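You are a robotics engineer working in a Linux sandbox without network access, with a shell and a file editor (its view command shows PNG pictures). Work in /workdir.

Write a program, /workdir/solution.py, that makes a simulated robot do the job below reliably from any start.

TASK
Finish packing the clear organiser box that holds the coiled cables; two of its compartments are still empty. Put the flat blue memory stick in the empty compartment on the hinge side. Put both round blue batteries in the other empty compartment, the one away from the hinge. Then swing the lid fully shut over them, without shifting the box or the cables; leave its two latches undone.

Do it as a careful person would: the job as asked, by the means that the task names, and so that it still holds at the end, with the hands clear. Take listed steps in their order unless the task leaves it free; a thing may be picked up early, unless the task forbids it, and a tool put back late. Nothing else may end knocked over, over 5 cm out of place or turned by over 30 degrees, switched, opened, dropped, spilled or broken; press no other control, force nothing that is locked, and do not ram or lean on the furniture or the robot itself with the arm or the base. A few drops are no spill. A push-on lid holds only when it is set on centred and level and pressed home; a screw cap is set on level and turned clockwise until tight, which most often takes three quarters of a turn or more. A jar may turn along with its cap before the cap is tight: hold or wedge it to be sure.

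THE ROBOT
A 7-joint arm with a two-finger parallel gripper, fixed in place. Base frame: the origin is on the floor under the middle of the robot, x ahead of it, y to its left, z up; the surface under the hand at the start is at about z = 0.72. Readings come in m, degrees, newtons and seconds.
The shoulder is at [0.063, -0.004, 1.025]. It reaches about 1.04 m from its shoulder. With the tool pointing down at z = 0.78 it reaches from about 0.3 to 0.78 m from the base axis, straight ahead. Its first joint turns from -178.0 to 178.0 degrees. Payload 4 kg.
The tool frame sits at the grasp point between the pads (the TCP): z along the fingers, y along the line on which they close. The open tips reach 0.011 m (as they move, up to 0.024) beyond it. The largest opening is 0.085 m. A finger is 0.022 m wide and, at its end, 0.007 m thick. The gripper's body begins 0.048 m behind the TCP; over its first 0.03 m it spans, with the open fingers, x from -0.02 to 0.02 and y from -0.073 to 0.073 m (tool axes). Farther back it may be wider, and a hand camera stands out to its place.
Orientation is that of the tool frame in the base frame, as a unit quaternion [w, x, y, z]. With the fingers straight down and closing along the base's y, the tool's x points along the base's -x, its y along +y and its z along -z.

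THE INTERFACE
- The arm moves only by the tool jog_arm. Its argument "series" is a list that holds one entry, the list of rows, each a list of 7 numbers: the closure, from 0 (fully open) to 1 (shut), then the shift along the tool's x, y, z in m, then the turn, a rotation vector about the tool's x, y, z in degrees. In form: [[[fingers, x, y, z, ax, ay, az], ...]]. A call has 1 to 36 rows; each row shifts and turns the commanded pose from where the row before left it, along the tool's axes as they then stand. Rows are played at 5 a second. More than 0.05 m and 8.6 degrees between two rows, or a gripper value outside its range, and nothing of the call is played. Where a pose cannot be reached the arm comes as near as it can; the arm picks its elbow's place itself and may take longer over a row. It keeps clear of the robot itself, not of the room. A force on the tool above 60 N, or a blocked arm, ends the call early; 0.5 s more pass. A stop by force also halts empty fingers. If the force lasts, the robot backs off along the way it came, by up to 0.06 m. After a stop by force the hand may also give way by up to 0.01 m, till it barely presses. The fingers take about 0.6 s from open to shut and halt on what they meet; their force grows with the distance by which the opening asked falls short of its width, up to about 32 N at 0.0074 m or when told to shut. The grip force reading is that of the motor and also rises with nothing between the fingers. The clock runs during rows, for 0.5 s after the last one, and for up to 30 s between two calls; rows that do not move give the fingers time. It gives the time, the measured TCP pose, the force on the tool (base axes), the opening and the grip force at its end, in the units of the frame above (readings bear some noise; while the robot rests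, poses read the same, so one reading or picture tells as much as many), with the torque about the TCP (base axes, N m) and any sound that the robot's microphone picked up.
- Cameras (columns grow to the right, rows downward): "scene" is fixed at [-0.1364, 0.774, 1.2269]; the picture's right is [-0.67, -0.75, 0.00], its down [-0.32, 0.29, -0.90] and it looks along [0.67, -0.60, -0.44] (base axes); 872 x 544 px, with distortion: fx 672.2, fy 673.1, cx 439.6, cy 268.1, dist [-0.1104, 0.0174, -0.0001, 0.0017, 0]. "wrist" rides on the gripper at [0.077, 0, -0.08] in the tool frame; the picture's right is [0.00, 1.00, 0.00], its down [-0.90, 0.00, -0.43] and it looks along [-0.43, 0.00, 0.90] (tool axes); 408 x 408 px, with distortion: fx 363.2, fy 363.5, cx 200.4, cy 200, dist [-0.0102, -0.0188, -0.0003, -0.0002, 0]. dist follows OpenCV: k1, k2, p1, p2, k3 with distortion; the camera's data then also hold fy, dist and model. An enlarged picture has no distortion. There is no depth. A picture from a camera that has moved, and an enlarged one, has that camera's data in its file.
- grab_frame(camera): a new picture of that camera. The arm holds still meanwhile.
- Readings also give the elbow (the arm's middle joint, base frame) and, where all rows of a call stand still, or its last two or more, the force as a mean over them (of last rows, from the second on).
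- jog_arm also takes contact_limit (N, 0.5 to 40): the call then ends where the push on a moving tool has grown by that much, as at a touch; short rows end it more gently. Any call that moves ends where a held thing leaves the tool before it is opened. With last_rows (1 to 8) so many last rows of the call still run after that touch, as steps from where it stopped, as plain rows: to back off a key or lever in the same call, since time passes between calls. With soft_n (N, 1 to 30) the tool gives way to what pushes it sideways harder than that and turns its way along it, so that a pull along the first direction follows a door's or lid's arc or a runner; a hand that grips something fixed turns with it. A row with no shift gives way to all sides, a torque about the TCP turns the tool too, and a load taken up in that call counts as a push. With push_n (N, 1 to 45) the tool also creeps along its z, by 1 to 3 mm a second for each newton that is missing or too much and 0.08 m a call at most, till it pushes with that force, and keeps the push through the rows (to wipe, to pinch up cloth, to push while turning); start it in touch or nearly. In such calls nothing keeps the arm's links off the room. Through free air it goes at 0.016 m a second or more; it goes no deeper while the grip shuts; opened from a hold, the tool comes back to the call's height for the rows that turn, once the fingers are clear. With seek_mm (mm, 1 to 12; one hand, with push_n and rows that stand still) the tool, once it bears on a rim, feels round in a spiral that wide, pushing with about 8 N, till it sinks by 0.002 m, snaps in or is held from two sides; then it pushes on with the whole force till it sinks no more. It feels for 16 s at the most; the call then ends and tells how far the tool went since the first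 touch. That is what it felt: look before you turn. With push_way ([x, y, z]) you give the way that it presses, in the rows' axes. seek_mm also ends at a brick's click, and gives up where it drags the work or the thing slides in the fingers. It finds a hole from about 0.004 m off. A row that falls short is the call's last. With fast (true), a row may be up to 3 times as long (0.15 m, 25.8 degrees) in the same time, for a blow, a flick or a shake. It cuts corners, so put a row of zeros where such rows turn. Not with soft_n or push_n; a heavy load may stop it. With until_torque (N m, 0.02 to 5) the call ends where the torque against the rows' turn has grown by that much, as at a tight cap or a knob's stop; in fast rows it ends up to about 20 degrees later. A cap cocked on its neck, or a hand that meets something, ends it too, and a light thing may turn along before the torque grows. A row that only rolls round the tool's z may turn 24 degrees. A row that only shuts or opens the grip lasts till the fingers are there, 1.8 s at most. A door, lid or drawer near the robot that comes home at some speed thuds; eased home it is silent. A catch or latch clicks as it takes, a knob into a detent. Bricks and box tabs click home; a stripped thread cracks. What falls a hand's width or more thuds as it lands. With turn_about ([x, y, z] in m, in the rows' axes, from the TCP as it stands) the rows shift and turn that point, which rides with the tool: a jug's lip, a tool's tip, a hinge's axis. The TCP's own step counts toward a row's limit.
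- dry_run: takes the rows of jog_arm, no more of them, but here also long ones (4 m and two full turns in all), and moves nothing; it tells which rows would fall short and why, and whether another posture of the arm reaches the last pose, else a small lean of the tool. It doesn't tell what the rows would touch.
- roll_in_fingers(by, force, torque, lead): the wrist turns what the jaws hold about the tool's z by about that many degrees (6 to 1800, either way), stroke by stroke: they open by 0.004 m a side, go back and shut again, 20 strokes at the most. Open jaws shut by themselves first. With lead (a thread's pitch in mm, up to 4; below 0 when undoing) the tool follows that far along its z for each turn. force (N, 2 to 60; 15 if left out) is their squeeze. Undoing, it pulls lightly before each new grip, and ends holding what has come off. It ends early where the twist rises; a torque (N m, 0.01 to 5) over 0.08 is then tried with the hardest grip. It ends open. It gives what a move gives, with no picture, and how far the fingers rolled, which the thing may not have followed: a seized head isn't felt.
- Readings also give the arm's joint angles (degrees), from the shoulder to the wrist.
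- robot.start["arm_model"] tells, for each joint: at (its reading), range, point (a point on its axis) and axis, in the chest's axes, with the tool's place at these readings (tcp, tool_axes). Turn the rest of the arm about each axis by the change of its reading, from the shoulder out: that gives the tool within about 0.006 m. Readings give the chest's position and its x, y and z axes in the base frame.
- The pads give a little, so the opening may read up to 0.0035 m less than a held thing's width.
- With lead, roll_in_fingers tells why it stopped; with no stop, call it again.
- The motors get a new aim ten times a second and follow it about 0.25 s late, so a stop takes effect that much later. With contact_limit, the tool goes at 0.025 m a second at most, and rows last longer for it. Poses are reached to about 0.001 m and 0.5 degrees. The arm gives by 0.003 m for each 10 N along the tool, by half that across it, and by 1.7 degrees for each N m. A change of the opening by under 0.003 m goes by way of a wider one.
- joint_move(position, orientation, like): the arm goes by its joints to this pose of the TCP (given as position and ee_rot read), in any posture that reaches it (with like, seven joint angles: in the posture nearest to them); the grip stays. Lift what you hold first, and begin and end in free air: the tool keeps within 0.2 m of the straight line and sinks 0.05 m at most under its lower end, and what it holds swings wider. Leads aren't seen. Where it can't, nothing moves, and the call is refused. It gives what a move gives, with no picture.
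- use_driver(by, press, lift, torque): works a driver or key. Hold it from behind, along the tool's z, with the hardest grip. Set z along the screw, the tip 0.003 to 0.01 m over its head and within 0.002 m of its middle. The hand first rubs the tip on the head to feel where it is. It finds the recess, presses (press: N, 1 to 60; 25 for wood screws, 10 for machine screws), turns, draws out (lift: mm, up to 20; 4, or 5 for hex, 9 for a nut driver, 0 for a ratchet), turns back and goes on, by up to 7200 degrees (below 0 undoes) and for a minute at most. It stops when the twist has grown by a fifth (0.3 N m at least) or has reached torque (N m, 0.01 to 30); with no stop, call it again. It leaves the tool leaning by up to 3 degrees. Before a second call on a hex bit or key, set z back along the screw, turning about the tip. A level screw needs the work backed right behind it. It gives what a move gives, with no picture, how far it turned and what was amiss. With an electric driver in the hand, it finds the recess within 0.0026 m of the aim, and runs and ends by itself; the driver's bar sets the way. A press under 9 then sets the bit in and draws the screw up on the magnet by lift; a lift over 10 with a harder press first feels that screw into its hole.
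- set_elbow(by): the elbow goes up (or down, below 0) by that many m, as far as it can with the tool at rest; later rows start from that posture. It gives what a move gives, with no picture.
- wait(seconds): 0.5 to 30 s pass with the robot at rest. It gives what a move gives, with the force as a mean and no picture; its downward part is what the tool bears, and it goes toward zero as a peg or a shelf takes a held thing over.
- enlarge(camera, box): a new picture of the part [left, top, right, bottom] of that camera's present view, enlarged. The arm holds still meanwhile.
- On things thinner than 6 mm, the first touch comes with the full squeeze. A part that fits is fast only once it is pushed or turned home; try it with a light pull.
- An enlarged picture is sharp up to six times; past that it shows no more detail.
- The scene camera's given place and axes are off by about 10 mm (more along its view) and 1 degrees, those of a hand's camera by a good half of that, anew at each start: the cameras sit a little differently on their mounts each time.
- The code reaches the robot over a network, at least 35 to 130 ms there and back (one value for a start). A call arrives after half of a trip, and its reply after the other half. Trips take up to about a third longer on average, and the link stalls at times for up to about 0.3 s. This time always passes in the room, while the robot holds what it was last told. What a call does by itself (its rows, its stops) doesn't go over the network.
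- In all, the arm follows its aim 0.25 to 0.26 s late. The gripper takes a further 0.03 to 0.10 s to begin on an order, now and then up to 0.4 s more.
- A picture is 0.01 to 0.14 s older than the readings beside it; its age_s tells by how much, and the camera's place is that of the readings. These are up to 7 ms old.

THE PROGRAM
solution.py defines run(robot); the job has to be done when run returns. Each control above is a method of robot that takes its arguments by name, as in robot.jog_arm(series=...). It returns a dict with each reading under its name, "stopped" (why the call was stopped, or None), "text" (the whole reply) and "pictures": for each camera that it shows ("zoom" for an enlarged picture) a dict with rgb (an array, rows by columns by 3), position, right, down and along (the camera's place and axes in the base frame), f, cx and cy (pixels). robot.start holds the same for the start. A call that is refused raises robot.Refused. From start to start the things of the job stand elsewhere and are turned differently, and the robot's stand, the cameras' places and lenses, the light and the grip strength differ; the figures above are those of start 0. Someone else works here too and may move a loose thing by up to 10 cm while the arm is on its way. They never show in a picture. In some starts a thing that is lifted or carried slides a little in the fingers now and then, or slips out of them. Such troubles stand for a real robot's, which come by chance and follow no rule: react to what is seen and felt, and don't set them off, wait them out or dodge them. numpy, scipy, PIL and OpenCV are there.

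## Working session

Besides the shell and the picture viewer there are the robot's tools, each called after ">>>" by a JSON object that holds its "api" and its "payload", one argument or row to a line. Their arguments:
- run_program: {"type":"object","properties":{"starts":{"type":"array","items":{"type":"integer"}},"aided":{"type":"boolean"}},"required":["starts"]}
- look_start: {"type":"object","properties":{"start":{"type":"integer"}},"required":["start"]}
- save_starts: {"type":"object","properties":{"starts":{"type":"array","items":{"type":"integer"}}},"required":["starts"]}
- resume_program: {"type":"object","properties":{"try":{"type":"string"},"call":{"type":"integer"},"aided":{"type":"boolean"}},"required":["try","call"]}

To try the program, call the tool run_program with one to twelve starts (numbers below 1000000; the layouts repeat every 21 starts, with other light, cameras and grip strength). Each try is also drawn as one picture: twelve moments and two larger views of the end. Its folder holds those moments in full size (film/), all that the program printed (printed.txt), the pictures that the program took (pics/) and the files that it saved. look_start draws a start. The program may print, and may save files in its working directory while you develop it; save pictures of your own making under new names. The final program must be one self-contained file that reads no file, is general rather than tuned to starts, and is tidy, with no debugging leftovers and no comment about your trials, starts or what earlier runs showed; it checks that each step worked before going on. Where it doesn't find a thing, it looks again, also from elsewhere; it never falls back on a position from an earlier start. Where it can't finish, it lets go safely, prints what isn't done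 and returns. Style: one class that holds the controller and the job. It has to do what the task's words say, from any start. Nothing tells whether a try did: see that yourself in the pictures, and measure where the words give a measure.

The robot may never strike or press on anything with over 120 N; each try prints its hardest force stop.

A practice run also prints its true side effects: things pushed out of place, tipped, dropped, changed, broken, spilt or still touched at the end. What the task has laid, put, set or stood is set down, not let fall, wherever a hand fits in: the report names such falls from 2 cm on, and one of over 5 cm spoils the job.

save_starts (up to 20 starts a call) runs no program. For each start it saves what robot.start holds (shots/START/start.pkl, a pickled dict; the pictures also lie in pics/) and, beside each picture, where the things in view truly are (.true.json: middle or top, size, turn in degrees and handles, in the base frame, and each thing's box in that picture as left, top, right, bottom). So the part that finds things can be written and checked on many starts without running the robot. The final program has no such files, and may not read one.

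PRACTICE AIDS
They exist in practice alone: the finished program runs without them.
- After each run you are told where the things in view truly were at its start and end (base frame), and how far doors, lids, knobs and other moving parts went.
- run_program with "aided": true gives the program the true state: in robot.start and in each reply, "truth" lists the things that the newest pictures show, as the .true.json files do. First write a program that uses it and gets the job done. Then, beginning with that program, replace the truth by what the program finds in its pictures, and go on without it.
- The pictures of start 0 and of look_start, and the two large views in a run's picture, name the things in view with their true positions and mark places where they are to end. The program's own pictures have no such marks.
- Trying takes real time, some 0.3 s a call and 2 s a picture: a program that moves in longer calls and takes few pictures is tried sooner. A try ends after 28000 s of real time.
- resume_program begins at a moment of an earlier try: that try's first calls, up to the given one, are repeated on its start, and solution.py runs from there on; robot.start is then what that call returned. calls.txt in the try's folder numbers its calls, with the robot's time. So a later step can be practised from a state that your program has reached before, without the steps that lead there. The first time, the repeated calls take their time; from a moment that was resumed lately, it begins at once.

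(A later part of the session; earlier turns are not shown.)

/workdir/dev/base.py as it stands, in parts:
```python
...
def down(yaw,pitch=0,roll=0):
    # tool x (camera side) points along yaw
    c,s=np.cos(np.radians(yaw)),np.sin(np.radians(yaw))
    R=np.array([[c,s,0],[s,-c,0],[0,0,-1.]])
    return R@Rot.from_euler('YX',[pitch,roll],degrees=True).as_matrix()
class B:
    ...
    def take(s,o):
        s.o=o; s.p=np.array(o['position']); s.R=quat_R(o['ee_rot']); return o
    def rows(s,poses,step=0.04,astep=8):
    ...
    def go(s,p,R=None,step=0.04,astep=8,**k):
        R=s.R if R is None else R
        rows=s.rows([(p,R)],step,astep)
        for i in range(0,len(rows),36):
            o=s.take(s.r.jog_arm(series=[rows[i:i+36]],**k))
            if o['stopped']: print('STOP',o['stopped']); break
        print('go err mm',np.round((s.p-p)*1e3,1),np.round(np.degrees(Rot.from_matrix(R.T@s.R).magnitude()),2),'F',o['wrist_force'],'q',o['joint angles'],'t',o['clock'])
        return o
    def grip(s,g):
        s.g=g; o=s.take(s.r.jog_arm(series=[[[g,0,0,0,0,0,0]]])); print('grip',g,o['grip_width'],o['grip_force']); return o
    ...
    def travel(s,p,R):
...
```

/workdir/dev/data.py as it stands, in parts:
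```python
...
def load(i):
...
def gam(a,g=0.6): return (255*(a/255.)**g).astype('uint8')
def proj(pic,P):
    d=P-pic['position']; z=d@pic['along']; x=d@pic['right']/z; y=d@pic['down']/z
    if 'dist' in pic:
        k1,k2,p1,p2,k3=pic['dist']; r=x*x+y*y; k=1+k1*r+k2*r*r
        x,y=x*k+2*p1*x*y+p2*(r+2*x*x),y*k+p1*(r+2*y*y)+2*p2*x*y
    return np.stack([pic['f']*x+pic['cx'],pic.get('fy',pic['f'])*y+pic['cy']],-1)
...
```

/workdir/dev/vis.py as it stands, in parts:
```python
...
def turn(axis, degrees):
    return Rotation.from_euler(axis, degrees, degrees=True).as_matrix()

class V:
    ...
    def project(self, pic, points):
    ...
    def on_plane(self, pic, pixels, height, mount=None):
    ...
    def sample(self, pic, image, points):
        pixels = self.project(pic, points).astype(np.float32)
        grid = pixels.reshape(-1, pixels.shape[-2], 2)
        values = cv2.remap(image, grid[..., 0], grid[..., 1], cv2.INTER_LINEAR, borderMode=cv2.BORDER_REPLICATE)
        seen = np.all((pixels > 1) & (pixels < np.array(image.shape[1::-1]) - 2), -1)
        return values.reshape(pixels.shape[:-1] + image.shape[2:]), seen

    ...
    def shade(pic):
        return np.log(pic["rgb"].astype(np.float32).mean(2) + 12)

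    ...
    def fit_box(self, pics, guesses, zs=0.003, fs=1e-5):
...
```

>>> {"api": "run_program", "payload": {
  "starts": [18],
  "aided": true
}}

```text
start 18: the program ran to its end; ended at 26 s after 16 calls; force stops 0; side effects: none; picture: runs/006_start18/film.png
truly, at the start (base frame, m): usb stick middle [0.405, 0.453, 0.724], turned 114.0 degrees; organiser box back right compartment top [0.25, 0.597, 0.722], turned 0.0 degrees; aa battery middle [0.394, 0.646, 0.727], turned 160.0 degrees; organiser box front right compartment top [0.25, 0.534, 0.722], turned 0.0 degrees; aa battery middle [0.677, 0.426, 0.727], turned 142.0 degrees; organiser box lid middle [0.183, 0.635, 0.813], turned to 88.1 degrees (shut 0.0, open 200.0); left organiser box latch middle [0.127, 0.629, 0.887], turned to 88.0 degrees (shut 0.0, open 110.0); right organiser box latch middle [0.239, 0.63, 0.887], turned to 88.0 degrees (shut 0.0, open 110.0); front left coiled white cable wide plug middle [0.115, 0.518, 0.734], turned 122.0 degrees; front left coiled white cable small plug middle [0.098, 0.551, 0.734], turned 118.0 degrees; front left coiled white cable middle [0.118, 0.536, 0.727]; coiled ivory cable small plug middle [0.193, 0.509, 0.735], turned -92.0 degrees; back left coiled white cable small plug middle [0.103, 0.579, 0.733], turned -137.0 degrees; coiled ivory cable middle [0.18, 0.532, 0.727]; coiled ivory cable wide plug middle [0.186, 0.55, 0.734], turned -65.0 degrees; back left coiled white cable wide plug middle [0.134, 0.593, 0.734], turned -151.0 degrees
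truly, at the end (base frame, m): usb stick middle [0.405, 0.453, 0.724], turned 114.0 degrees; organiser box back right compartment top [0.25, 0.597, 0.722], turned 0.0 degrees; aa battery middle [0.394, 0.646, 0.727], turned 160.0 degrees; organiser box front right compartment top [0.25, 0.534, 0.722], turned 0.0 degrees; aa battery middle [0.677, 0.426, 0.727], turned 142.0 degrees; organiser box lid middle [0.183, 0.635, 0.813], turned to 88.1 degrees (shut 0.0, open 200.0); marker pen middle [0.283, 0.375, 0.729], turned 0.0 degrees; coiled ivory cable small plug middle [0.193, 0.509, 0.735], turned -92.0 degrees; coiled ivory cable middle [0.18, 0.532, 0.727]; coiled ivory cable wide plug middle [0.186, 0.55, 0.734], turned -65.0 degrees; clear organiser box middle [0.183, 0.563, 0.733], turned 0.0 degrees; back middle coiled white cable wide plug middle [0.189, 0.583, 0.734], turned 132.0 degrees; front left coiled white cable wide plug middle [0.115, 0.518, 0.734], turned 122.0 degrees; back middle coiled white cable middle [0.185, 0.599, 0.727]; front left coiled white cable middle [0.118, 0.536, 0.727]; back middle coiled white cable small plug middle [0.163, 0.608, 0.737], turned 131.0 degrees
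truly, parts that move: organiser box lid turns from 0 (shut) to 200 (open) degrees: 88.1 at the start, 88.1 to 88.1 on the way, 88.1 at the end; left organiser box latch turns from 0 (shut) to 110 (open) degrees: 88 at the start, 88 to 88 on the way, 88 at the end; right organiser box latch turns from 0 (shut) to 110 (open) degrees: 88 at the start, 88 to 88 on the way, 88 at the end
tr err mm [ 0.5  1.  -0.1] 0.29 tw -86 q [95.8, 18.8, 20.7, 84.9, -23.4, 85.3, -64.3] t 5.4
grip 0.78 0.0186 0.2
tr err mm [-1.3  0.   0.1] 0.23 tw 4 q [96.2, 15.4, 2.7, 85.7, -0.6, 78.8, 4.4] t 10.1
tr err mm [ 1.4  1.  -0.6] 0.23 tw -30 q [71.1, 41.4, 17.3, 97.9, -16.8, 43.1, -15.7] t 12.9
grip 0.78 0.0186 0.1
go err mm [ 0.2 -3.2  1. ] 0.32 F [-0.5, 0.7, 0.3] q [70.4, 46.3, 16.4, 99.4, -19.6, 37.5, -13.1] t 14.7
STOP stopped in row 11: the force on the tool changed by as much as was asked; the commanded pose now lies on the row's line, as far along as the tool got
go err mm [-0.3  0.   9.2] 0.32 F [0.3, 0.2, 0.4] q [70.3, 47.4, 16.0, 99.0, -19.9, 36.7, -13.1] t 17.4
clock: 17.4
position: [0.2997, 0.42, 0.7442]
ee_rot: [0.002, 0.966, 0.259, -0.002]
wrist_force: [0.3, 0.2, 0.4]
ft_torque: [0.0, 0.0, -0.05]
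grip_width: 0.0186
grip_force: 0.1
joint angles: [70.3, 47.4, 16.0, 99.0, -19.9, 36.7, -13.1]
elbow: [0.1707, 0.2907, 1.3078]
joints allow a turn about the tool's z of: [200.0, -260.0]
chest position: [-0.0001, -0.0, 1.0247]
chest axes: [[1.0, 0.0, 0.0], [0.0, 1.0, 0.0], [0.0, 0
[0.2997 0.42   0.7442]
[0.2998 0.4189 0.7443] [-0.4, -0.3, -0.5]
go err mm [-1.   1.3 -1.8] 0.26 F [0.0, -0.6, 0.5] q [70.4, 45.7, 16.2, 99.1, -19.5, 37.9, -13.3] t 19.3
grip 0.6 0.0337 0.0
go err mm [-0.7 -0.3 -0.9] 0.16 F [0.0, 0.3, -0.1] q [70.5, 46.4, 16.1, 99.6, -19.6, 36.5, -13.3] t 21.1
STOP stopped in row 13: the force on the tool changed by as much as was asked; the commanded pose now lies on the row's line, as far along as the tool got
go err mm [ 0.  -0.6  8.2] 0.12 F [0.0, 0.2, 1.1] q [70.1, 47.3, 15.6, 99.6, -19.8, 35.7, -13.1] t 24.4
clock: 24.4
position: [0.3, 0.4194, 0.7432]
ee_rot: [0.0, 0.966, 0.259, 0.001]
wrist_force: [0.0, 0.2, 1.1]
ft_torque: [0.01, 0.01, 0.02]
grip_width: 0.0337
grip_force: 0.1
joint angles: [70.1, 47.3, 15.6, 99.6, -19.8, 35.7, -13.1]
elbow: [0.1697, 0.2915, 1.3094]
joints allow a turn about the tool's z of: [200.0, -260.0]
chest position: [-0.0001, -0.0, 1.0247]
chest axes: [[1.0, 0.0, 0.0], [0.0, 1.0, 0.0], [0.0, 0.0,
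[0.3    0.4194 0.7432]
[0.3    0.4194 0.7432] [-0.2, -0.2, 0.5]
go err mm [ 0.1 -0.5  0. ] 0.36 F [-0.1, -0.6, -1.3] q [70.2, 45.5, 16.1, 99.0, -19.2, 38.3, -13.5] t 26.2
```

```bash
cd /workdir/dev; python3 -c "
from data import *
L=pickle.load(open('../runs/006_start18/log.pkl','rb'))
ims=[]
for l,ax in zip(L,(1,0)):
    pic=l['o']['pictures']['zoom']; r=0.00025
    U,Z=np.meshgrid(np.arange(-0.10,0.11,r),np.arange(-0.18,0.04,r))
    P=np.zeros(U.shape+(3,)); P[...,ax]=U; P[...,2]=Z
    uv=proj(pic,P@l['R'].T+l['p']).astype('float32')
    a=gam(cv2.remap(pic['rgb'],uv[...,0],uv[...,1],cv2.INTER_CUBIC),0.4).copy()
    for k in range(-10,11): 
        x=int((k*0.01+0.1)/r); a[::4,x]=(255,255,0) if k%5 else (255,0,0)
    for k in range(-18,4):
        y=int((k*0.01+0.18)/r); a[y,::4]=(255,255,0) if k%5 else (255,0,0)
    ims.append(a)
cv2.imwrite('../v/a.png',np.hstack(ims)[...,::-1])
"
```

```text
(no output)
```

View /workdir/v/a.png

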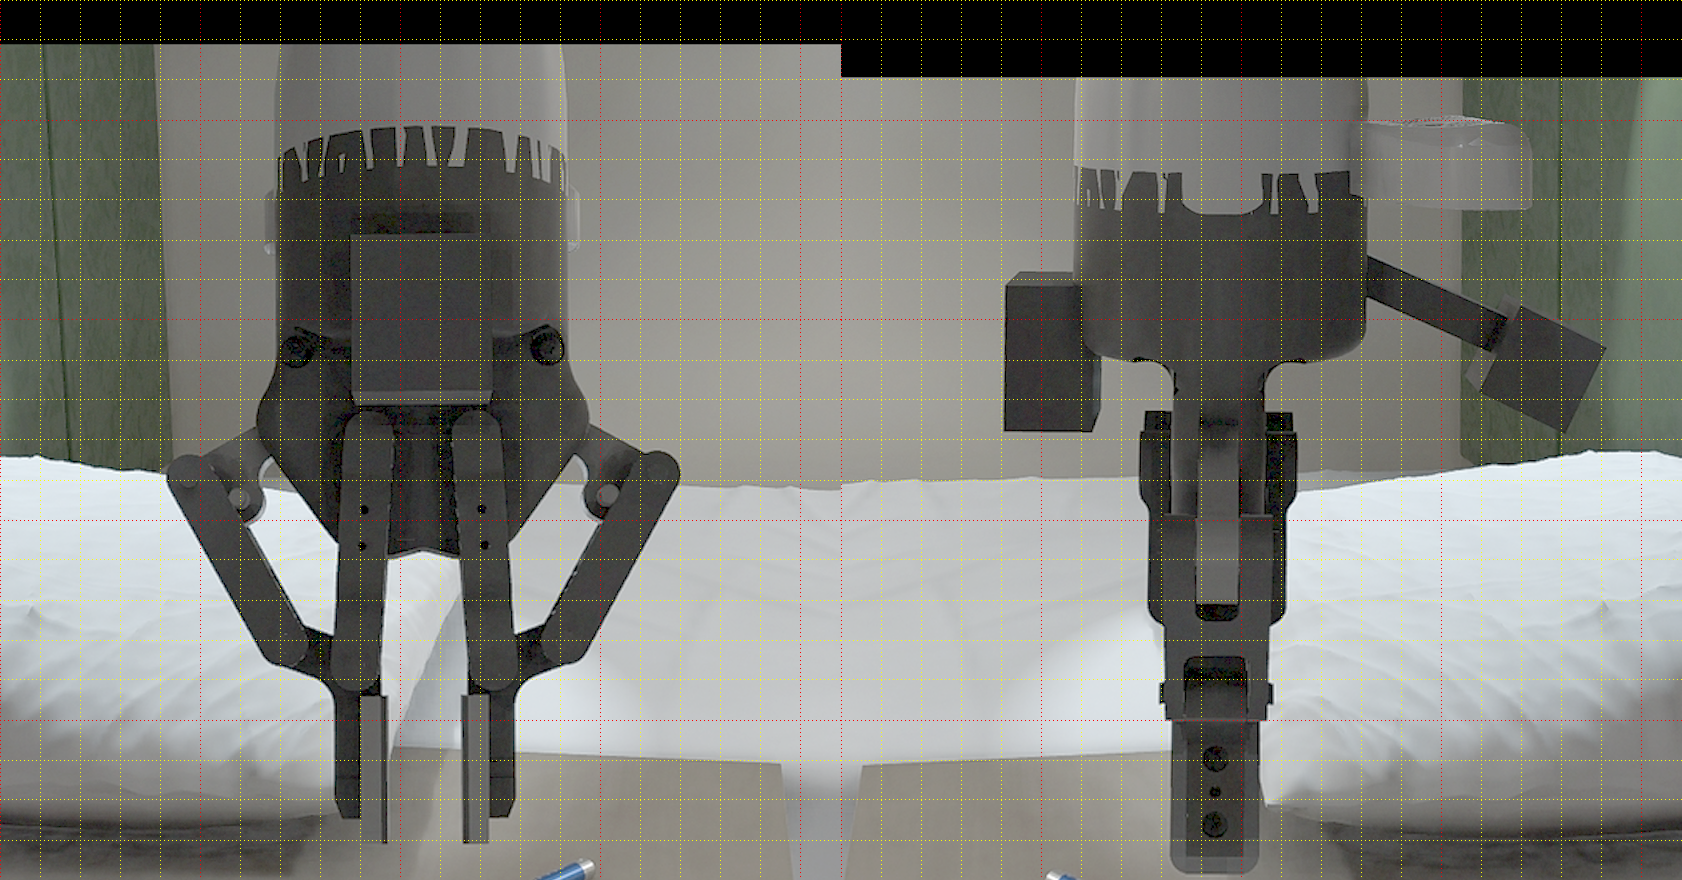

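```bash
cd /workdir
cat > dev/e5.py <<'EOF'
def run(robot):
    import io,contextlib
    b=B(robot); out=[]
    with contextlib.redirect_stdout(io.StringIO()):
        b.grip(0.78)
        for yaw,ds in ((0,(4,9,15,22,28,34)),(90,(4,15,28))):
            b.travel([0.42,0.215,0.80],down(yaw)); y0=0.215
            for d in ds:
                z=0.7442-d*1e-3
                b.go([0.42,y0,z],down(yaw)); o=b.go([0.42,0.30,z],down(yaw),step=0.0015,contact_limit=3)
                out.append((yaw,d,b.p.tolist(),o['wrist_force'],bool(o['stopped'])))
                y0=b.p[1]-0.015; b.go([0.42,y0,z],down(yaw))
            b.go([0.42,y0,0.80],down(yaw))
    for o in out: print(o)
EOF
cat dev/base.py dev/e5.py > solution.py
```

```text
(no output)
```

>>> {"api": "run_program", "payload": {
  "starts": [15]
}}

```text
start 15: the program ran to its end; ended at 66 s after 33 calls; force stops 0; side effects: none; picture: runs/007_start15/film.png
truly, at the start (base frame, m): usb stick middle [0.326, 0.387, 0.724], turned 148.0 degrees; organiser box back right compartment top [0.125, 0.596, 0.722], turned 0.0 degrees; aa battery middle [0.214, 0.429, 0.727], turned 142.0 degrees; organiser box front right compartment top [0.125, 0.534, 0.722], turned 0.0 degrees; aa battery middle [0.356, 0.319, 0.727], turned 92.0 degrees; organiser box lid middle [0.058, 0.635, 0.813], turned to 87.6 degrees (shut 0.0, open 200.0)
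truly, at the end (base frame, m): usb stick middle [0.326, 0.387, 0.724], turned 148.0 degrees; organiser box back right compartment top [0.125, 0.596, 0.722], turned 0.0 degrees; aa battery middle [0.214, 0.429, 0.727], turned 142.0 degrees; organiser box front right compartment top [0.125, 0.534, 0.722], turned 0.0 degrees; aa battery middle [0.356, 0.319, 0.727], turned 92.0 degrees; organiser box lid middle [0.058, 0.635, 0.813], turned to 87.6 degrees (shut 0.0, open 200.0); marker pen middle [0.158, 0.375, 0.729], turned 0.0 degrees; coiled ivory cable small plug middle [0.069, 0.509, 0.734], turned -91.0 degrees
truly, parts that move: organiser box lid turns from 0 (shut) to 200 (open) degrees: 87.6 at the start, 87.6 to 87.6 on the way, 87.6 at the end; right bench drawer slides from 0 (shut) to 360 (open) mm: 0 at the start, 0 to 0 on the way, 0 at the end
(0, 4, [0.4189, 0.2639, 0.7413], [0.6, -1.1, 0.3], True)
(0, 9, [0.42, 0.2575, 0.734], [-0.4, -1.4, -0.7], True)
(0, 15, [0.4176, 0.2572, 0.7279], [1.1, -1.5, -0.5], True)
(0, 22, [0.4195, 0.2573, 0.7203], [-0.3, -0.8, 0.5], True)
(0, 28, [0.4225, 0.2571, 0.7161], [-0.2, -0.8, -0.6], True)
(0, 34, [0.4194, 0.2563, 0.71], [-0.1, -1.3, -0.6], True)
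(90, 4, [0.4215, 0.2691, 0.7393], [0.0, -1.4, -0.1], True)
(90, 15, [0.4207, 0.2688, 0.7297], [0.2, -0.2, 0.5], True)
(90, 28, [0.4201, 0.269, 0.7163], [0.3, -0.6, 0.7], True)
```

```bash
cd /workdir
cat > dev/e6.py <<'EOF'
def run(robot):
    b=B(robot)
    C=[b.p.copy(),b.R.copy()]
    def go(p,R,step=0.04,n0=0,tag='',**k):
        b.p,b.R=C; rows=b.rows([(p,R)],step)+[[0.]*7]*n0; C[:]=np.array(p,float),R
        o=b.take(robot.jog_arm(series=[rows],**k)); s=[np.round((b.p-C[0])*1e3,1)]
        a=np.degrees(Rot.from_matrix(b.R@R.T).as_rotvec())
        for i in range(2):
            b.take(robot.wait(seconds=0.6)); s.append(np.round((b.p-C[0])*1e3,1))
        print(tag,*s,np.round(a,1))
    go([0.36,0.38,0.85],down(120),tag='far')
    go([0.36,0.38,0.80],down(120),tag='down fast')
    for i in range(3): go([0.36,0.38,0.79-0.01*i],down(120),step=0.002,tag='down slow')
    go([0.362,0.38,0.77],down(120),tag='x2')
    go([0.362,0.382,0.77],down(120),tag='y2')
    go([0.36,0.38,0.77],down(120),tag='back')
    go([0.36,0.38,0.82],down(120),tag='up')
    for i in range(4): go([0.36,0.38,0.81-0.01*i],down(120),step=0.002,tag='down cl',contact_limit=4)
    go([0.36,0.38,0.82],down(120),tag='up')
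    go([0.36,0.38,0.78],down(120),step=0.005,tag='down 5')
    go([0.45,0.38,0.82],down(60),tag='far')
    go([0.45,0.38,0.78],down(60),step=0.01,tag='down 10')
EOF
cat dev/base.py dev/e6.py > solution.py
```

```text
(no output)
```

>>> {"api": "run_program", "payload": {
  "starts": [15],
  "aided": true
}}

```text
start 15: the program ran to its end; ended at 64 s after 51 calls; force stops 0; side effects: none; picture: runs/008_start15/film.png
truly, at the start (base frame, m): usb stick middle [0.326, 0.387, 0.724], turned 148.0 degrees; organiser box back right compartment top [0.125, 0.596, 0.722], turned 0.0 degrees; aa battery middle [0.214, 0.429, 0.727], turned 142.0 degrees; organiser box front right compartment top [0.125, 0.534, 0.722], turned 0.0 degrees; aa battery middle [0.356, 0.319, 0.727], turned 92.0 degrees; organiser box lid middle [0.058, 0.635, 0.813], turned to 87.6 degrees (shut 0.0, open 200.0)
truly, at the end (base frame, m): usb stick middle [0.326, 0.387, 0.724], turned 148.0 degrees; organiser box back right compartment top [0.125, 0.596, 0.722], turned 0.0 degrees; aa battery middle [0.214, 0.429, 0.727], turned 142.0 degrees; organiser box front right compartment top [0.125, 0.534, 0.722], turned 0.0 degrees; aa battery middle [0.356, 0.319, 0.727], turned 92.0 degrees; organiser box lid middle [0.058, 0.635, 0.813], turned to 87.6 degrees (shut 0.0, open 200.0); marker pen middle [0.158, 0.375, 0.729], turned 0.0 degrees; coiled ivory cable small plug middle [0.069, 0.509, 0.734], turned -91.0 degrees; coiled ivory cable wide plug middle [0.065, 0.551, 0.734], turned -68.0 degrees; coiled ivory cable middle [0.056, 0.532, 0.727]; clear organiser box middle [0.058, 0.563, 0.733], turned 0.0 degrees; back middle coiled white cable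 wide plug middle [0.065, 0.583, 0.734], turned 132.0 degrees
truly, parts that move: organiser box lid turns from 0 (shut) to 200 (open) degrees: 87.6 at the start, 87.6 to 87.6 on the way, 87.6 at the end; right bench drawer slides from 0 (shut) to 360 (open) mm: 0 at the start, 0 to 0 on the way, 0 at the end
far [0.5 1.4 2.3] [0.6 0.8 3.1] [0.6 0.7 3. ] [-0.4  0.2 -0.1]
down fast [1.3 1.2 1.4] [1.2 1.2 1.6] [1.2 1.2 1.5] [ 0.1 -0.1  0.2]
down slow [-0.4 -0.2 -0.6] [-0.3  0.  -0.5] [-0.4  0.  -0.5] [ 0.1 -0.1  0.2]
down slow [-0.6 -1.1 -0.9] [-0.5 -1.  -0.8] [-0.5 -1.  -0.8] [ 0.1 -0.1  0.2]
down slow [-0.3 -0.2 -1.4] [-0.3 -0.2 -1.1] [-0.3 -0.2 -1.2] [ 0.1 -0.1  0.2]
x2 [-1.2 -0.4 -1. ] [-1.3 -0.4 -1.1] [-1.3 -0.4 -1.1] [ 0.1 -0.1  0.2]
y2 [-1.4 -0.2 -0.9] [-1.3 -0.3 -1. ] [-1.3 -0.3 -1. ] [ 0.1 -0.1  0.2]
back [ 0.8 -0.2 -1. ] [ 0.  -0.2 -0.9] [ 0.  -0.3 -1. ] [ 0.1 -0.1  0.2]
up [-1.5  0.2 -1.5] [-1.5  0.5 -1.9] [-1.5  0.5 -1.8] [ 0.1 -0.1  0.2]
down cl [ 0.1 -0.1 -0.8] [ 0.1  0.  -0.4] [ 0.  -0.1 -0.5] [ 0.1 -0.1  0.2]
down cl [ 0.4 -0.1 -0.7] [ 0.4 -0.1 -0.7] [ 0.4 -0.1 -0.7] [ 0.1 -0.1  0.2]
down cl [ 0.3  0.2 -1.2] [ 0.3  0.2 -1.2] [ 0.3  0.2 -1.2] [ 0.1 -0.1  0.2]
down cl [-0.7 -0.9 -1.1] [-0.4 -0.7 -1.6] [-0.4 -0.6 -1.7] [0.  0.  0.2]
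up [-1.9 -0.2 -0.3] [-2.1 -0.7 -1. ] [-2.1 -0.7 -0.9] [ 0.2 -0.1 -0. ]
down 5 [-0.7 -0.7 -1. ] [-0.6 -0.5 -0.5] [-0.6 -0.6 -0.6] [0.  0.  0.1]
far [ 1.4 -0.4 -2.6] [ 1.3 -0.3 -2.3] [ 1.3 -0.3 -2.4] [ 0.1  0.1 -0.1]
down 10 [ 0.6 -1.  -1.7] [ 0.8 -1.  -1.3] [ 0.7 -1.1 -1.4] [0.1 0.1 0.1]
```

```bash
cd /workdir/dev
cat > vis2.py <<'EOF'
from vis import *
def rod(start, end, width, height, bevel, count=2):
    t=np.linspace(0,2*np.pi,16,endpoint=False)
    ring=np.c_[np.cos(t),np.sin(t)]
    ring=np.sign(np.round(ring,6))*(np.array([width,height])/2-bevel)+ring*bevel
    return np.array([[s,*q] for s in np.linspace(start,end,count) for q in ring])
BLUE={'battery':rod(-.019,.019,.0144,.0144,.0072),
      'stick':np.r_[rod(-.0205,.0205,.018,.009,.002),rod(-.0227,.0227,.013,.006,.002)]}
H={'battery':.0072,'stick':.0045}
DIRS=np.stack([np.cos(np.arange(36)*np.pi/18),np.sin(np.arange(36)*np.pi/18)])
class V2(V):
    def blue(self,pic,level=0.27):
        rgb=cv2.GaussianBlur(pic['rgb'].astype(np.float32),(0,0),0.8)
        return (rgb[...,2]-rgb[...,0])/(rgb[...,2]+rgb[...,0]+12)
    def blobs(self,pic,scale,level=0.27):
        mask=(self.blue(pic)>level).astype(np.uint8)
        k=max(1,round(0.001/scale))|1
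        mask=cv2.morphologyEx(mask,cv2.MORPH_OPEN,np.ones((k,k),np.uint8))
        k=max(1,round(0.003/scale))|1
        n,lab=cv2.connectedComponents(cv2.dilate(mask,np.ones((k,k),np.uint8)))
        out=[]
        for i in range(1,n):
            px=np.argwhere((lab==i)&(mask>0))[:,::-1].astype(np.float32)
            if len(px)*scale**2>1e-4: out.append(px)
        return out
    def fit(self,pic,px,kind):
        scale=0.32/pic['f']
        g=self.on_plane(pic,px,self.table+H[kind]); c=g.mean(0); u=np.linalg.svd((g-c)[:,:2],full_matrices=False)[2][0]
        h=(px@DIRS).max(0)
        def err(s):
            P=BLUE[kind]@turn('z',s[2]).T+[s[0],s[1],self.table+H[kind]]
            return ((self.project(pic,P)@DIRS).max(0)-h)*scale*1e3
        f=least_squares(err,[c[0],c[1],np.degrees(np.arctan2(u[1],u[0]))],x_scale=[1e-3,1e-3,1],loss='soft_l1',f_scale=.5)
        return f.x,f.fun
    def metal(self,pic,c,yaw,kind):
        half=BLUE[kind][:,0].max()
        S,T=np.meshgrid(np.linspace(half+.002,half+.009,20),np.linspace(-.0095,.0095,48))
        out=[]
        for side in (1,-1):
            v,_=self.sample(pic,self.shade(pic),np.stack([side*S,T,0*S+.002],-1)@turn('z',yaw).T+c)
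            p=gaussian_filter1d(v.mean(1),1); d=np.abs(np.diff(p))
            out.append(np.sqrt(d[:23].sum()*d[24:].sum()))
        return out
EOF
cat > t4.py <<'EOF'
from data import *; from vis2 import *
G=pickle.load(open('G.pkl','rb')); R={'stick':[],'battery':[]}
for i in range(11):
    L,T,c,yaw=load(i); v=V2()
    pics=[l['pic'] for l in L if l['tag']=='box']
    b=v.fit_box(pics,[x[1] for x in G[i]])
    s=''
    for t,l in zip([t for t in T if t['name'] in('usb stick','aa battery')],[l for l in L if l['tag']=='objz']):
        pic=l['pic']; B=v.blobs(pic,0.32/pic['f']); px=min(B,key=lambda p:np.linalg.norm(p.mean(0)-204))
        kind='stick' if 'usb' in t['name'] else 'battery'
        F={k:v.fit(pic,px,k) for k in BLUE}; x,e=F[kind]
        m=v.metal(pic,np.r_[x[:2],.72+H[kind]],x[2],kind); yw=x[2]+(0 if m[0]>m[1] else 180)
        d=(np.array(t['centre'])-np.r_[x[:2],0])@turn('z',yw)*1e3
        col=np.median(pic['rgb'][px[:,1].astype(int),px[:,0].astype(int)],0)
        g=v.on_plane(pic,px,.72+H[kind])@turn('z',yw)
        R[kind].append([*d[:2],*np.ptp(g,axis=0)[:2]*1e3,col[0]/col[2]])
        s+=f"|{kind[0]} {np.sqrt(np.mean(F['stick'][1]**2)):.1f} {np.sqrt(np.mean(F['battery'][1]**2)):.1f} m{max(m)/min(m):4.1f} d{d[0]:4.1f},{d[1]:4.1f} a{(yw-t['yaw']+180)%360-180:6.1f} "
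    print(i,s)
for k in R: print(k,np.round(np.mean(R[k],0),2),np.round(np.std(R[k],0),2))
EOF
python3 t4.py
```

```text
0 |s 0.7 1.9 m 4.9 d 6.6,-1.1 a   0.4 |b 3.2 0.7 m27.8 d 6.5, 0.6 a 179.0 |b 3.0 0.5 m 1.8 d 5.8, 1.2 a-179.4 
1 |s 1.0 1.6 m28.3 d 5.6, 0.5 a  -0.9 |b 3.3 0.9 m30.8 d 6.3, 0.5 a-178.6 |b 3.2 0.8 m16.5 d 4.5,-0.2 a-179.3 
2 |s 0.3 2.4 m21.4 d 5.6, 0.5 a  -0.5 |b 3.1 0.5 m16.1 d 5.7, 0.3 a 179.8 |b 3.9 0.9 m 1.2 d 5.1,-0.8 a 179.4 
3 |s 1.2 1.5 m44.8 d 6.1, 0.4 a  -0.5 |b 4.0 0.9 m26.9 d 5.8,-0.1 a 179.7 |b 3.4 0.9 m14.3 d 6.0,-0.5 a 177.9 
4 |s 1.1 1.6 m24.5 d 7.4,-0.3 a   0.9 |b 3.3 0.8 m46.9 d 6.5, 0.4 a 179.0 |b 3.3 0.8 m 7.8 d 4.6, 0.4 a-179.7 
5 |s 1.3 1.5 m15.6 d 6.6, 0.3 a  -1.0 |b 3.2 0.7 m44.3 d 5.4, 0.0 a 179.0 |b 3.5 0.9 m12.4 d 5.2,-0.5 a-178.7 
6 |s 0.9 1.7 m16.7 d 5.9,-1.3 a   0.4 |b 3.2 0.7 m33.3 d 5.9, 1.2 a-179.2 |b 3.2 0.7 m11.7 d 6.1, 1.3 a 179.6 
7 |s 0.9 1.8 m20.0 d 6.0, 0.0 a  -1.2 |b 3.4 0.9 m31.1 d 5.5, 0.2 a 178.0 |b 3.3 0.8 m10.3 d 5.6,-0.0 a-179.4 
8 |s 0.7 1.9 m11.0 d 6.7, 1.2 a   0.2 |b 3.1 0.7 m10.9 d 4.3, 0.4 a-179.8 |b 3.1 0.5 m 5.3 d 4.9, 0.9 a-179.7 
9 |s 0.8 2.0 m29.8 d 5.9,-1.2 a   0.1 |b 3.3 0.7 m18.8 d 6.8,-0.2 a-179.7 |b 3.4 0.8 m21.8 d 4.6,-1.1 a-179.7 
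10 |s 1.0 1.8 m14.7 d 7.3,-0.3 a   1.4 |b 3.2 0.6 m 3.5 d 6.2,-0.7 a 180.0 |b 3.4 0.8 m19.9 d 5.6, 1.1 a 179.8 
stick [ 6.34 -0.1  44.5  17.9   0.42] [0.58 0.79 0.49 0.46 0.04]
battery [ 5.58  0.2  38.47 13.71  0.23] [0.69 0.67 0.19 0.17 0.03]
```

```bash
cd /workdir/dev; python3 - <<'EOF'
s=open('vis2.py').read()
s=s.replace("""p=gaussian_filter1d(v.mean(1),1); d=np.abs(np.diff(p))
            out.append(np.sqrt(d[:23].sum()*d[24:].sum()))""","""p=gaussian_filter1d(v.reshape(48,4,5).mean(2),1,0)
            floor=np.maximum(np.minimum.accumulate(p),np.minimum.accumulate(p[::-1])[::-1])
            out.append((p-floor)[8:40].mean()+0.004)""")
s=s.replace("rod(-.019,.019,.0144,.0144,.0072)","rod(-.0191,.0191,.014,.014,.007)").replace("rod(-.0205,.0205,.018,.009,.002),rod(-.0227,.0227,.013,.006,.002)","rod(-.0195,.0195,.018,.009,.003),rod(-.0222,.0222,.013,.006,.0025)")
open('vis2.py','w').write(s)
EOF
python3 t4.py | sed -E 's/d ?[-0-9. ]+,[-0-9. ]+a//g'
```

```text
0 |s 0.3 2.0 m139.7    0.1 |b 2.8 0.6 m101.2  179.3 |b 2.6 0.5 m115.4 -179.6 
1 |s 0.6 1.7 m41.8   -0.4 |b 2.9 0.8 m121.9 -178.9 |b 2.7 0.7 m80.4 -179.4 
2 |s 0.3 2.4 m42.3   -0.5 |b 2.6 0.5 m87.7  179.8 |b 3.2 0.8 m119.5  179.5 
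3 |s 0.8 1.5 m44.5   -0.8 |b 3.3 0.8 m72.0  179.6 |b 3.0 0.8 m130.5  178.5 
4 |s 0.7 1.6 m71.3    0.6 |b 2.8 0.7 m51.2  179.0 |b 2.8 0.7 m92.5  179.9 
5 |s 0.9 1.6 m20.2   -0.7 |b 2.8 0.7 m249.1  179.3 |b 3.1 0.8 m91.5 -179.0 
6 |s 0.5 1.7 m29.0   -0.4 |b 2.7 0.7 m98.1 -179.2 |b 2.8 0.6 m153.7  179.7 
7 |s 0.5 1.8 m49.9   -1.0 |b 2.9 0.8 m100.4  178.6 |b 2.9 0.7 m110.0 -179.7 
8 |s 0.3 1.9 m51.7   -0.2 |b 2.7 0.6 m92.5  180.0 |b 2.7 0.4 m108.0 -179.8 
9 |s 0.3 2.0 m40.2   -0.4 |b 2.8 0.6 m98.1  179.9 |b 2.9 0.7 m94.0 -179.7 
10 |s 0.4 1.9 m39.9    0.4 |b 2.7 0.5 m87.6 -179.9 |b 2.9 0.7 m96.9  179.9 
stick [ 6.38 -0.05 44.48 17.77  0.42] [0.59 0.75 0.48 0.48 0.04]
battery [ 5.58  0.2  38.47 13.6   0.23] [0.69 0.67 0.19 0.17 0.03]
```

```bash
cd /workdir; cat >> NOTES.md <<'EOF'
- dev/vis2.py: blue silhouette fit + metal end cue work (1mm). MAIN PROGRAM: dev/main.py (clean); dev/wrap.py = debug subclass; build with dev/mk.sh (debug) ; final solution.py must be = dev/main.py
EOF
cat > dev/main.py <<'EOF'
"""Pack a memory stick and two batteries into the clear organiser box, then ease its lid shut.

Poses are 4 x 4 matrices; lengths are in metres and angles in degrees.
Box frame: origin on the table under the middle of the box, x along the hinge, y towards the hinge.
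Thing frame: origin in the middle of the thing, x towards its metal end, z up.
"""
import itertools
from collections import namedtuple

import cv2
import numpy as np
from scipy.ndimage import gaussian_filter1d, map_coordinates
from scipy.optimize import least_squares
from scipy.spatial.transform import Rotation

TABLE_Z = 0.72
CRUISE = 0.215                                     # height of the TCP over the table that clears the open lid

RIM_X, RIM_Y, RIM_Z = 0.1006, 0.0631, 0.027        # middle lines of the box's rim
WEB_X, WEB_Z = 0.0338, 0.026                       # top of its dividers
FOOT_X, FOOT_Y, FOOT_Z = 0.0884, 0.0509, 0.001     # the thin ridge in its floor
FLOOR_Z = 0.002
COLUMNS = (-0.0668, 0.0, 0.0668)                   # middles of the compartments
ROWS = {"stick": 0.0314, "battery": -0.0314}
CELL_X, CELL_Y = 0.0315, 0.030                     # half of a compartment's free width
HINGE_Y, LID_LENGTH, LID_THICKNESS, LATCH_LENGTH = 0.0657, 0.130, 0.007, 0.017

Shape = namedtuple("Shape", "length width height bevel metal")
SHAPES = {"stick": Shape(0.058, 0.018, 0.009, 0.003, 0.0135),
          "battery": Shape(0.050, 0.0143, 0.0143, 0.00715, 0.0115)}
Thing = namedtuple("Thing", "kind pose")
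Hold = namedtuple("Hold", "kind pose width offset")
DIRECTIONS = np.stack([np.cos(np.arange(36) * np.pi / 18), np.sin(np.arange(36) * np.pi / 18)])


class Trouble(Exception):
    """The job cannot go on."""


def pose(at=(0, 0, 0), yaw=0, pitch=0, roll=0):
    """A pose, or a stack of them, from a place and turns about z, then y, then x."""
    angles = np.stack(np.broadcast_arrays(yaw, pitch, roll), -1)
    spin = Rotation.from_euler("ZYX", angles, degrees=True).as_matrix()
    result = np.zeros(np.broadcast_shapes(spin.shape[:-2], np.shape(at)[:-1]) + (4, 4))
    result[..., :3, :3], result[..., :3, 3], result[..., 3, 3] = spin, at, 1
    return result


def hand_pose(at=(0, 0, 0), yaw=0, lean=0):
    """The tool pointing down with its camera side towards yaw, the fingertips leaning that way by lean."""
    return pose(at, yaw, -lean, 180)


def apply(frame, points):
    return points @ np.swapaxes(frame[..., :3, :3], -1, -2) + (frame[:3, 3] if frame.ndim == 2 else frame[:, None, :3, 3])


def shifted(frame, by):
    return pose(by) @ frame


def raised(frame, height):
    return shifted(frame, (0, 0, height))


def angle_between(first, second):
    return np.degrees(Rotation.from_matrix(first[:3, :3].T @ second[:3, :3]).magnitude())


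def shortfall(gaps, wanted, unit):
    """A cost that grows with the square of the worst lack of clearance along the last axis."""
    return ((np.maximum(wanted - gaps, 0) / unit) ** 8).sum(-1) ** 0.25


class Packer:
    def __init__(self, robot):
        self.robot = robot
        self.take(robot.start)
        self.closure = 0.0
        self.mount = np.zeros(6)      # error of the hand camera's stated place and turn
        self.table = TABLE_Z
        self.box = None
        self.lid = 90.0
        self.column = None
        self.spots = []               # places where something blue was seen
        self.packed = {"stick": [], "battery": []}
        self.held = None
        model = robot.start["arm_model"]
        joints = np.array(model["point"])
        self.shoulder = np.array(robot.start["chest position"]) + [*joints[0, :2], joints[1, 2]]
        self.links = np.linalg.norm(np.diff([joints[1], joints[3], joints[5], model["tcp"]], axis=0), axis=1)

    # ------------------------------------------------------------------ moving the arm

    def take(self, reply):
        self.reading = reply
        self.tool = pose(reply["position"])
        self.tool[:3, :3] = Rotation.from_quat(np.roll(reply["ee_rot"], -1)).as_matrix()
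        return reply

    def rows(self, poses, step, turn):
        rows, here = [], self.tool
        for goal in poses:
            move = np.linalg.inv(here) @ goal
            spin = Rotation.from_matrix(move[:3, :3]).as_rotvec(degrees=True)
            count = int(np.ceil(max(np.linalg.norm(move[:3, 3]) / step, np.linalg.norm(spin) / turn, 1)))
            for index in range(count):
                shift = Rotation.from_rotvec(-spin * index / count, degrees=True).apply(move[:3, 3] / count)
                rows.append([self.closure, *map(float, shift), *map(float, spin / count)])
            here = goal
        return rows

    def follow(self, poses, step=0.04, turn=8.0, rest=0, **options):
        """Moves through the poses; tells whether it got to the end without a stop."""
        rows = self.rows(poses, step, turn) + [[self.closure] + [0.0] * 6] * rest
        for first in range(0, len(rows), 36):
            if self.take(self.robot.jog_arm(series=[rows[first:first + 36]], **options))["stopped"]:
                return False
        return True

    def settle(self, goal):
        for _ in range(3):
            if np.linalg.norm(goal[:3, 3] - self.tool[:3, 3]) < 0.0007:
                break
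            self.follow([goal], 0.005, rest=1)

    def lower(self, goal, step=0.002, limit=3.0):
        """Goes to the goal in short stages, each from the measured pose; tells whether it touched something."""
        start = self.tool[:3, 3] - goal[:3, 3]
        stages = int(np.ceil(max(abs(start[2]) / (5 * step), 1)))
        return not all(self.follow([raised(goal, start[2] * (1 - stage / stages))], step, contact_limit=limit)
                       for stage in range(1, stages + 1))

    def grip(self, width):
        self.closure = float(np.clip(1 - width / 0.0852, 0, 1))
        self.follow([], rest=1)

    def wrist(self, poses):
        """Reach from shoulder to wrist, and the angles of the last two joints, with the elbow up."""
        upper, fore, hand = self.links
        side, along = poses[..., :3, 0], poses[..., :3, 2]
        arm = poses[..., :3, 3] - hand * along - self.shoulder
        reach = np.linalg.norm(arm, axis=-1)
        heading = np.arctan2(arm[..., 1], arm[..., 0])
        slope = np.arcsin(arm[..., 2] / reach) - np.arccos(np.clip((fore ** 2 + reach ** 2 - upper ** 2) / (2 * fore * reach), -1, 1))
        forearm = np.stack([np.cos(slope) * np.cos(heading), np.cos(slope) * np.sin(heading), np.sin(slope)], -1)
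        axis = np.cross(forearm, along)
        sign = np.where(axis[..., 1] * np.cos(heading) >= axis[..., 0] * np.sin(heading), 1, -1)
        bend = sign * np.arctan2(np.linalg.norm(axis, axis=-1), (forearm * along).sum(-1))
        axis = axis * sign[..., None]
        roll = np.arctan2((side * axis).sum(-1), (side * np.cross(along, axis)).sum(-1))
        return reach, np.degrees(bend), np.degrees(roll)

    def strain(self, poses):
        """A cost for poses near the ends of the arm's reach and joints, or with the wrist nearly straight."""
        reach, bend, roll = self.wrist(poses)
        full = self.links[0] + self.links[1]
        excess = ((reach - full + 0.03) / 0.012, (0.29 - reach) / 0.02, (np.abs(roll) - 150) / 12,
                  (bend - 100) / 8, np.minimum((25 - bend) / 15, 2.5))
        return sum(np.maximum(part, 0) ** 2 for part in excess)

    def attitude(self, frame, joint):
        """Heading from the shoulder, lean and roll of a pose; the roll is on the same turn as the last joint."""
        heading = np.degrees(np.arctan2(*(frame[:3, 3] - self.shoulder)[1::-1]))
        spin = (pose(yaw=-heading) @ frame)[:3, :3]
        axis = np.cross([0, 0, -1], spin[:, 2])
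        lean = axis / max(np.linalg.norm(axis), 1e-9) * np.arccos(np.clip(-spin[2, 2], -1, 1))
        roll = np.degrees(np.arctan2(*Rotation.from_rotvec(-lean).apply(spin[:, 0])[1::-1]))
        return np.r_[lean, roll + 360 * np.round((joint - roll) / 360)]

    def sweep(self, start, goal, step=0.035, turn=7.0):
        """Poses on the straight line between two poses, rolling the way round that the last joint allows."""
        joint = self.reading["joint angles"][6] if start is self.tool else self.wrist(start)[2]
        first, last = self.attitude(start, joint), self.attitude(goal, self.wrist(goal)[2])
        travel = goal[:3, 3] - start[:3, 3]
        swing = max(abs(last[3] - first[3]), angle_between(start, goal))
        share = np.linspace(0, 1, int(max(np.linalg.norm(travel) / step, swing / turn)) + 2)[1:, None]
        places, mix = start[:3, 3] + share * travel, first + share * (last - first)
        lean = pose(np.zeros_like(places))
        lean[:, :3, :3] = Rotation.from_rotvec(mix[:, :3]).as_matrix()
        heading = np.degrees(np.arctan2(places[:, 1] - self.shoulder[1], places[:, 0] - self.shoulder[0]))
        return pose(places, heading) @ lean @ hand_pose(yaw=mix[:, 3])

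    def reachable(self, poses):
        chosen = [poses[index] for index in np.unique(np.linspace(0, len(poses) - 1, 36).round().astype(int))]
        try:
            return "fall short" not in self.robot.dry_run(series=[self.rows(chosen, 4.0, 360.0)])["text"]
        except self.robot.Refused:
            return False

    def cruising(self, frame):
        """The pose lifted clear of the open lid, and drawn in as far as the arm needs for that."""
        frame = raised(frame, max(self.table + CRUISE - frame[2, 3], 0))
        arm = frame[:3, 3] - self.links[2] * frame[:3, 2] - self.shoulder
        spare = np.sqrt(max((self.links[0] + self.links[1] - 0.02) ** 2 - arm[2] ** 2, 0)) / np.hypot(*arm[:2])
        return shifted(frame, [*(arm[:2] * min(spare - 1, 0)), 0])

    def flight(self, goal):
        """The way of the empty hand to the goal: up, across over the lid, and down."""
        up, over = self.cruising(self.tool), self.cruising(goal)
        low = self.tool[2, 3] < up[2, 3] - 0.003
        return [up] * low + [*self.sweep(up if low else self.tool, over), goal]

    def fly(self, goal):
        if not self.follow(self.flight(goal), 0.049, 8.5, rest=2):
            raise Trouble("the arm was stopped on its way: " + self.reading["stopped"])
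        if np.linalg.norm(goal[:3, 3] - self.tool[:3, 3]) > 0.015 or angle_between(goal, self.tool) > 4:
            self.unwind(goal)

    def unwind(self, goal):
        """Brings an arm that has run into a joint's end to the goal with its elbow up."""
        over = raised(self.cruising(goal), 0.06)
        _, bend, roll = self.wrist(over)
        heading = np.degrees(np.arctan2(*(over[:3, 3] - self.shoulder)[1::-1]))
        self.follow([raised(self.tool, max(over[2, 3] - self.tool[2, 3], 0))])
        self.take(self.robot.joint_move(position=over[:3, 3].tolist(),
                                        orientation=np.roll(Rotation.from_matrix(over[:3, :3]).as_quat(), 1).tolist(),
                                        like=[float(angle) for angle in (heading, 35, 0, 85, 0, bend, roll)]))
        self.follow([self.cruising(goal), goal], rest=2)

    # ------------------------------------------------------------------ cameras

    def picture(self, camera="wrist"):
        return dict(self.robot.grab_frame(camera=camera)["pictures"][camera], fixed=camera == "scene")

    def close_up(self, wide, points):
        """An enlarged picture of the part of the present view that holds the points."""
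        pixels = self.project(wide, points)
        size = wide["rgb"].shape[0]
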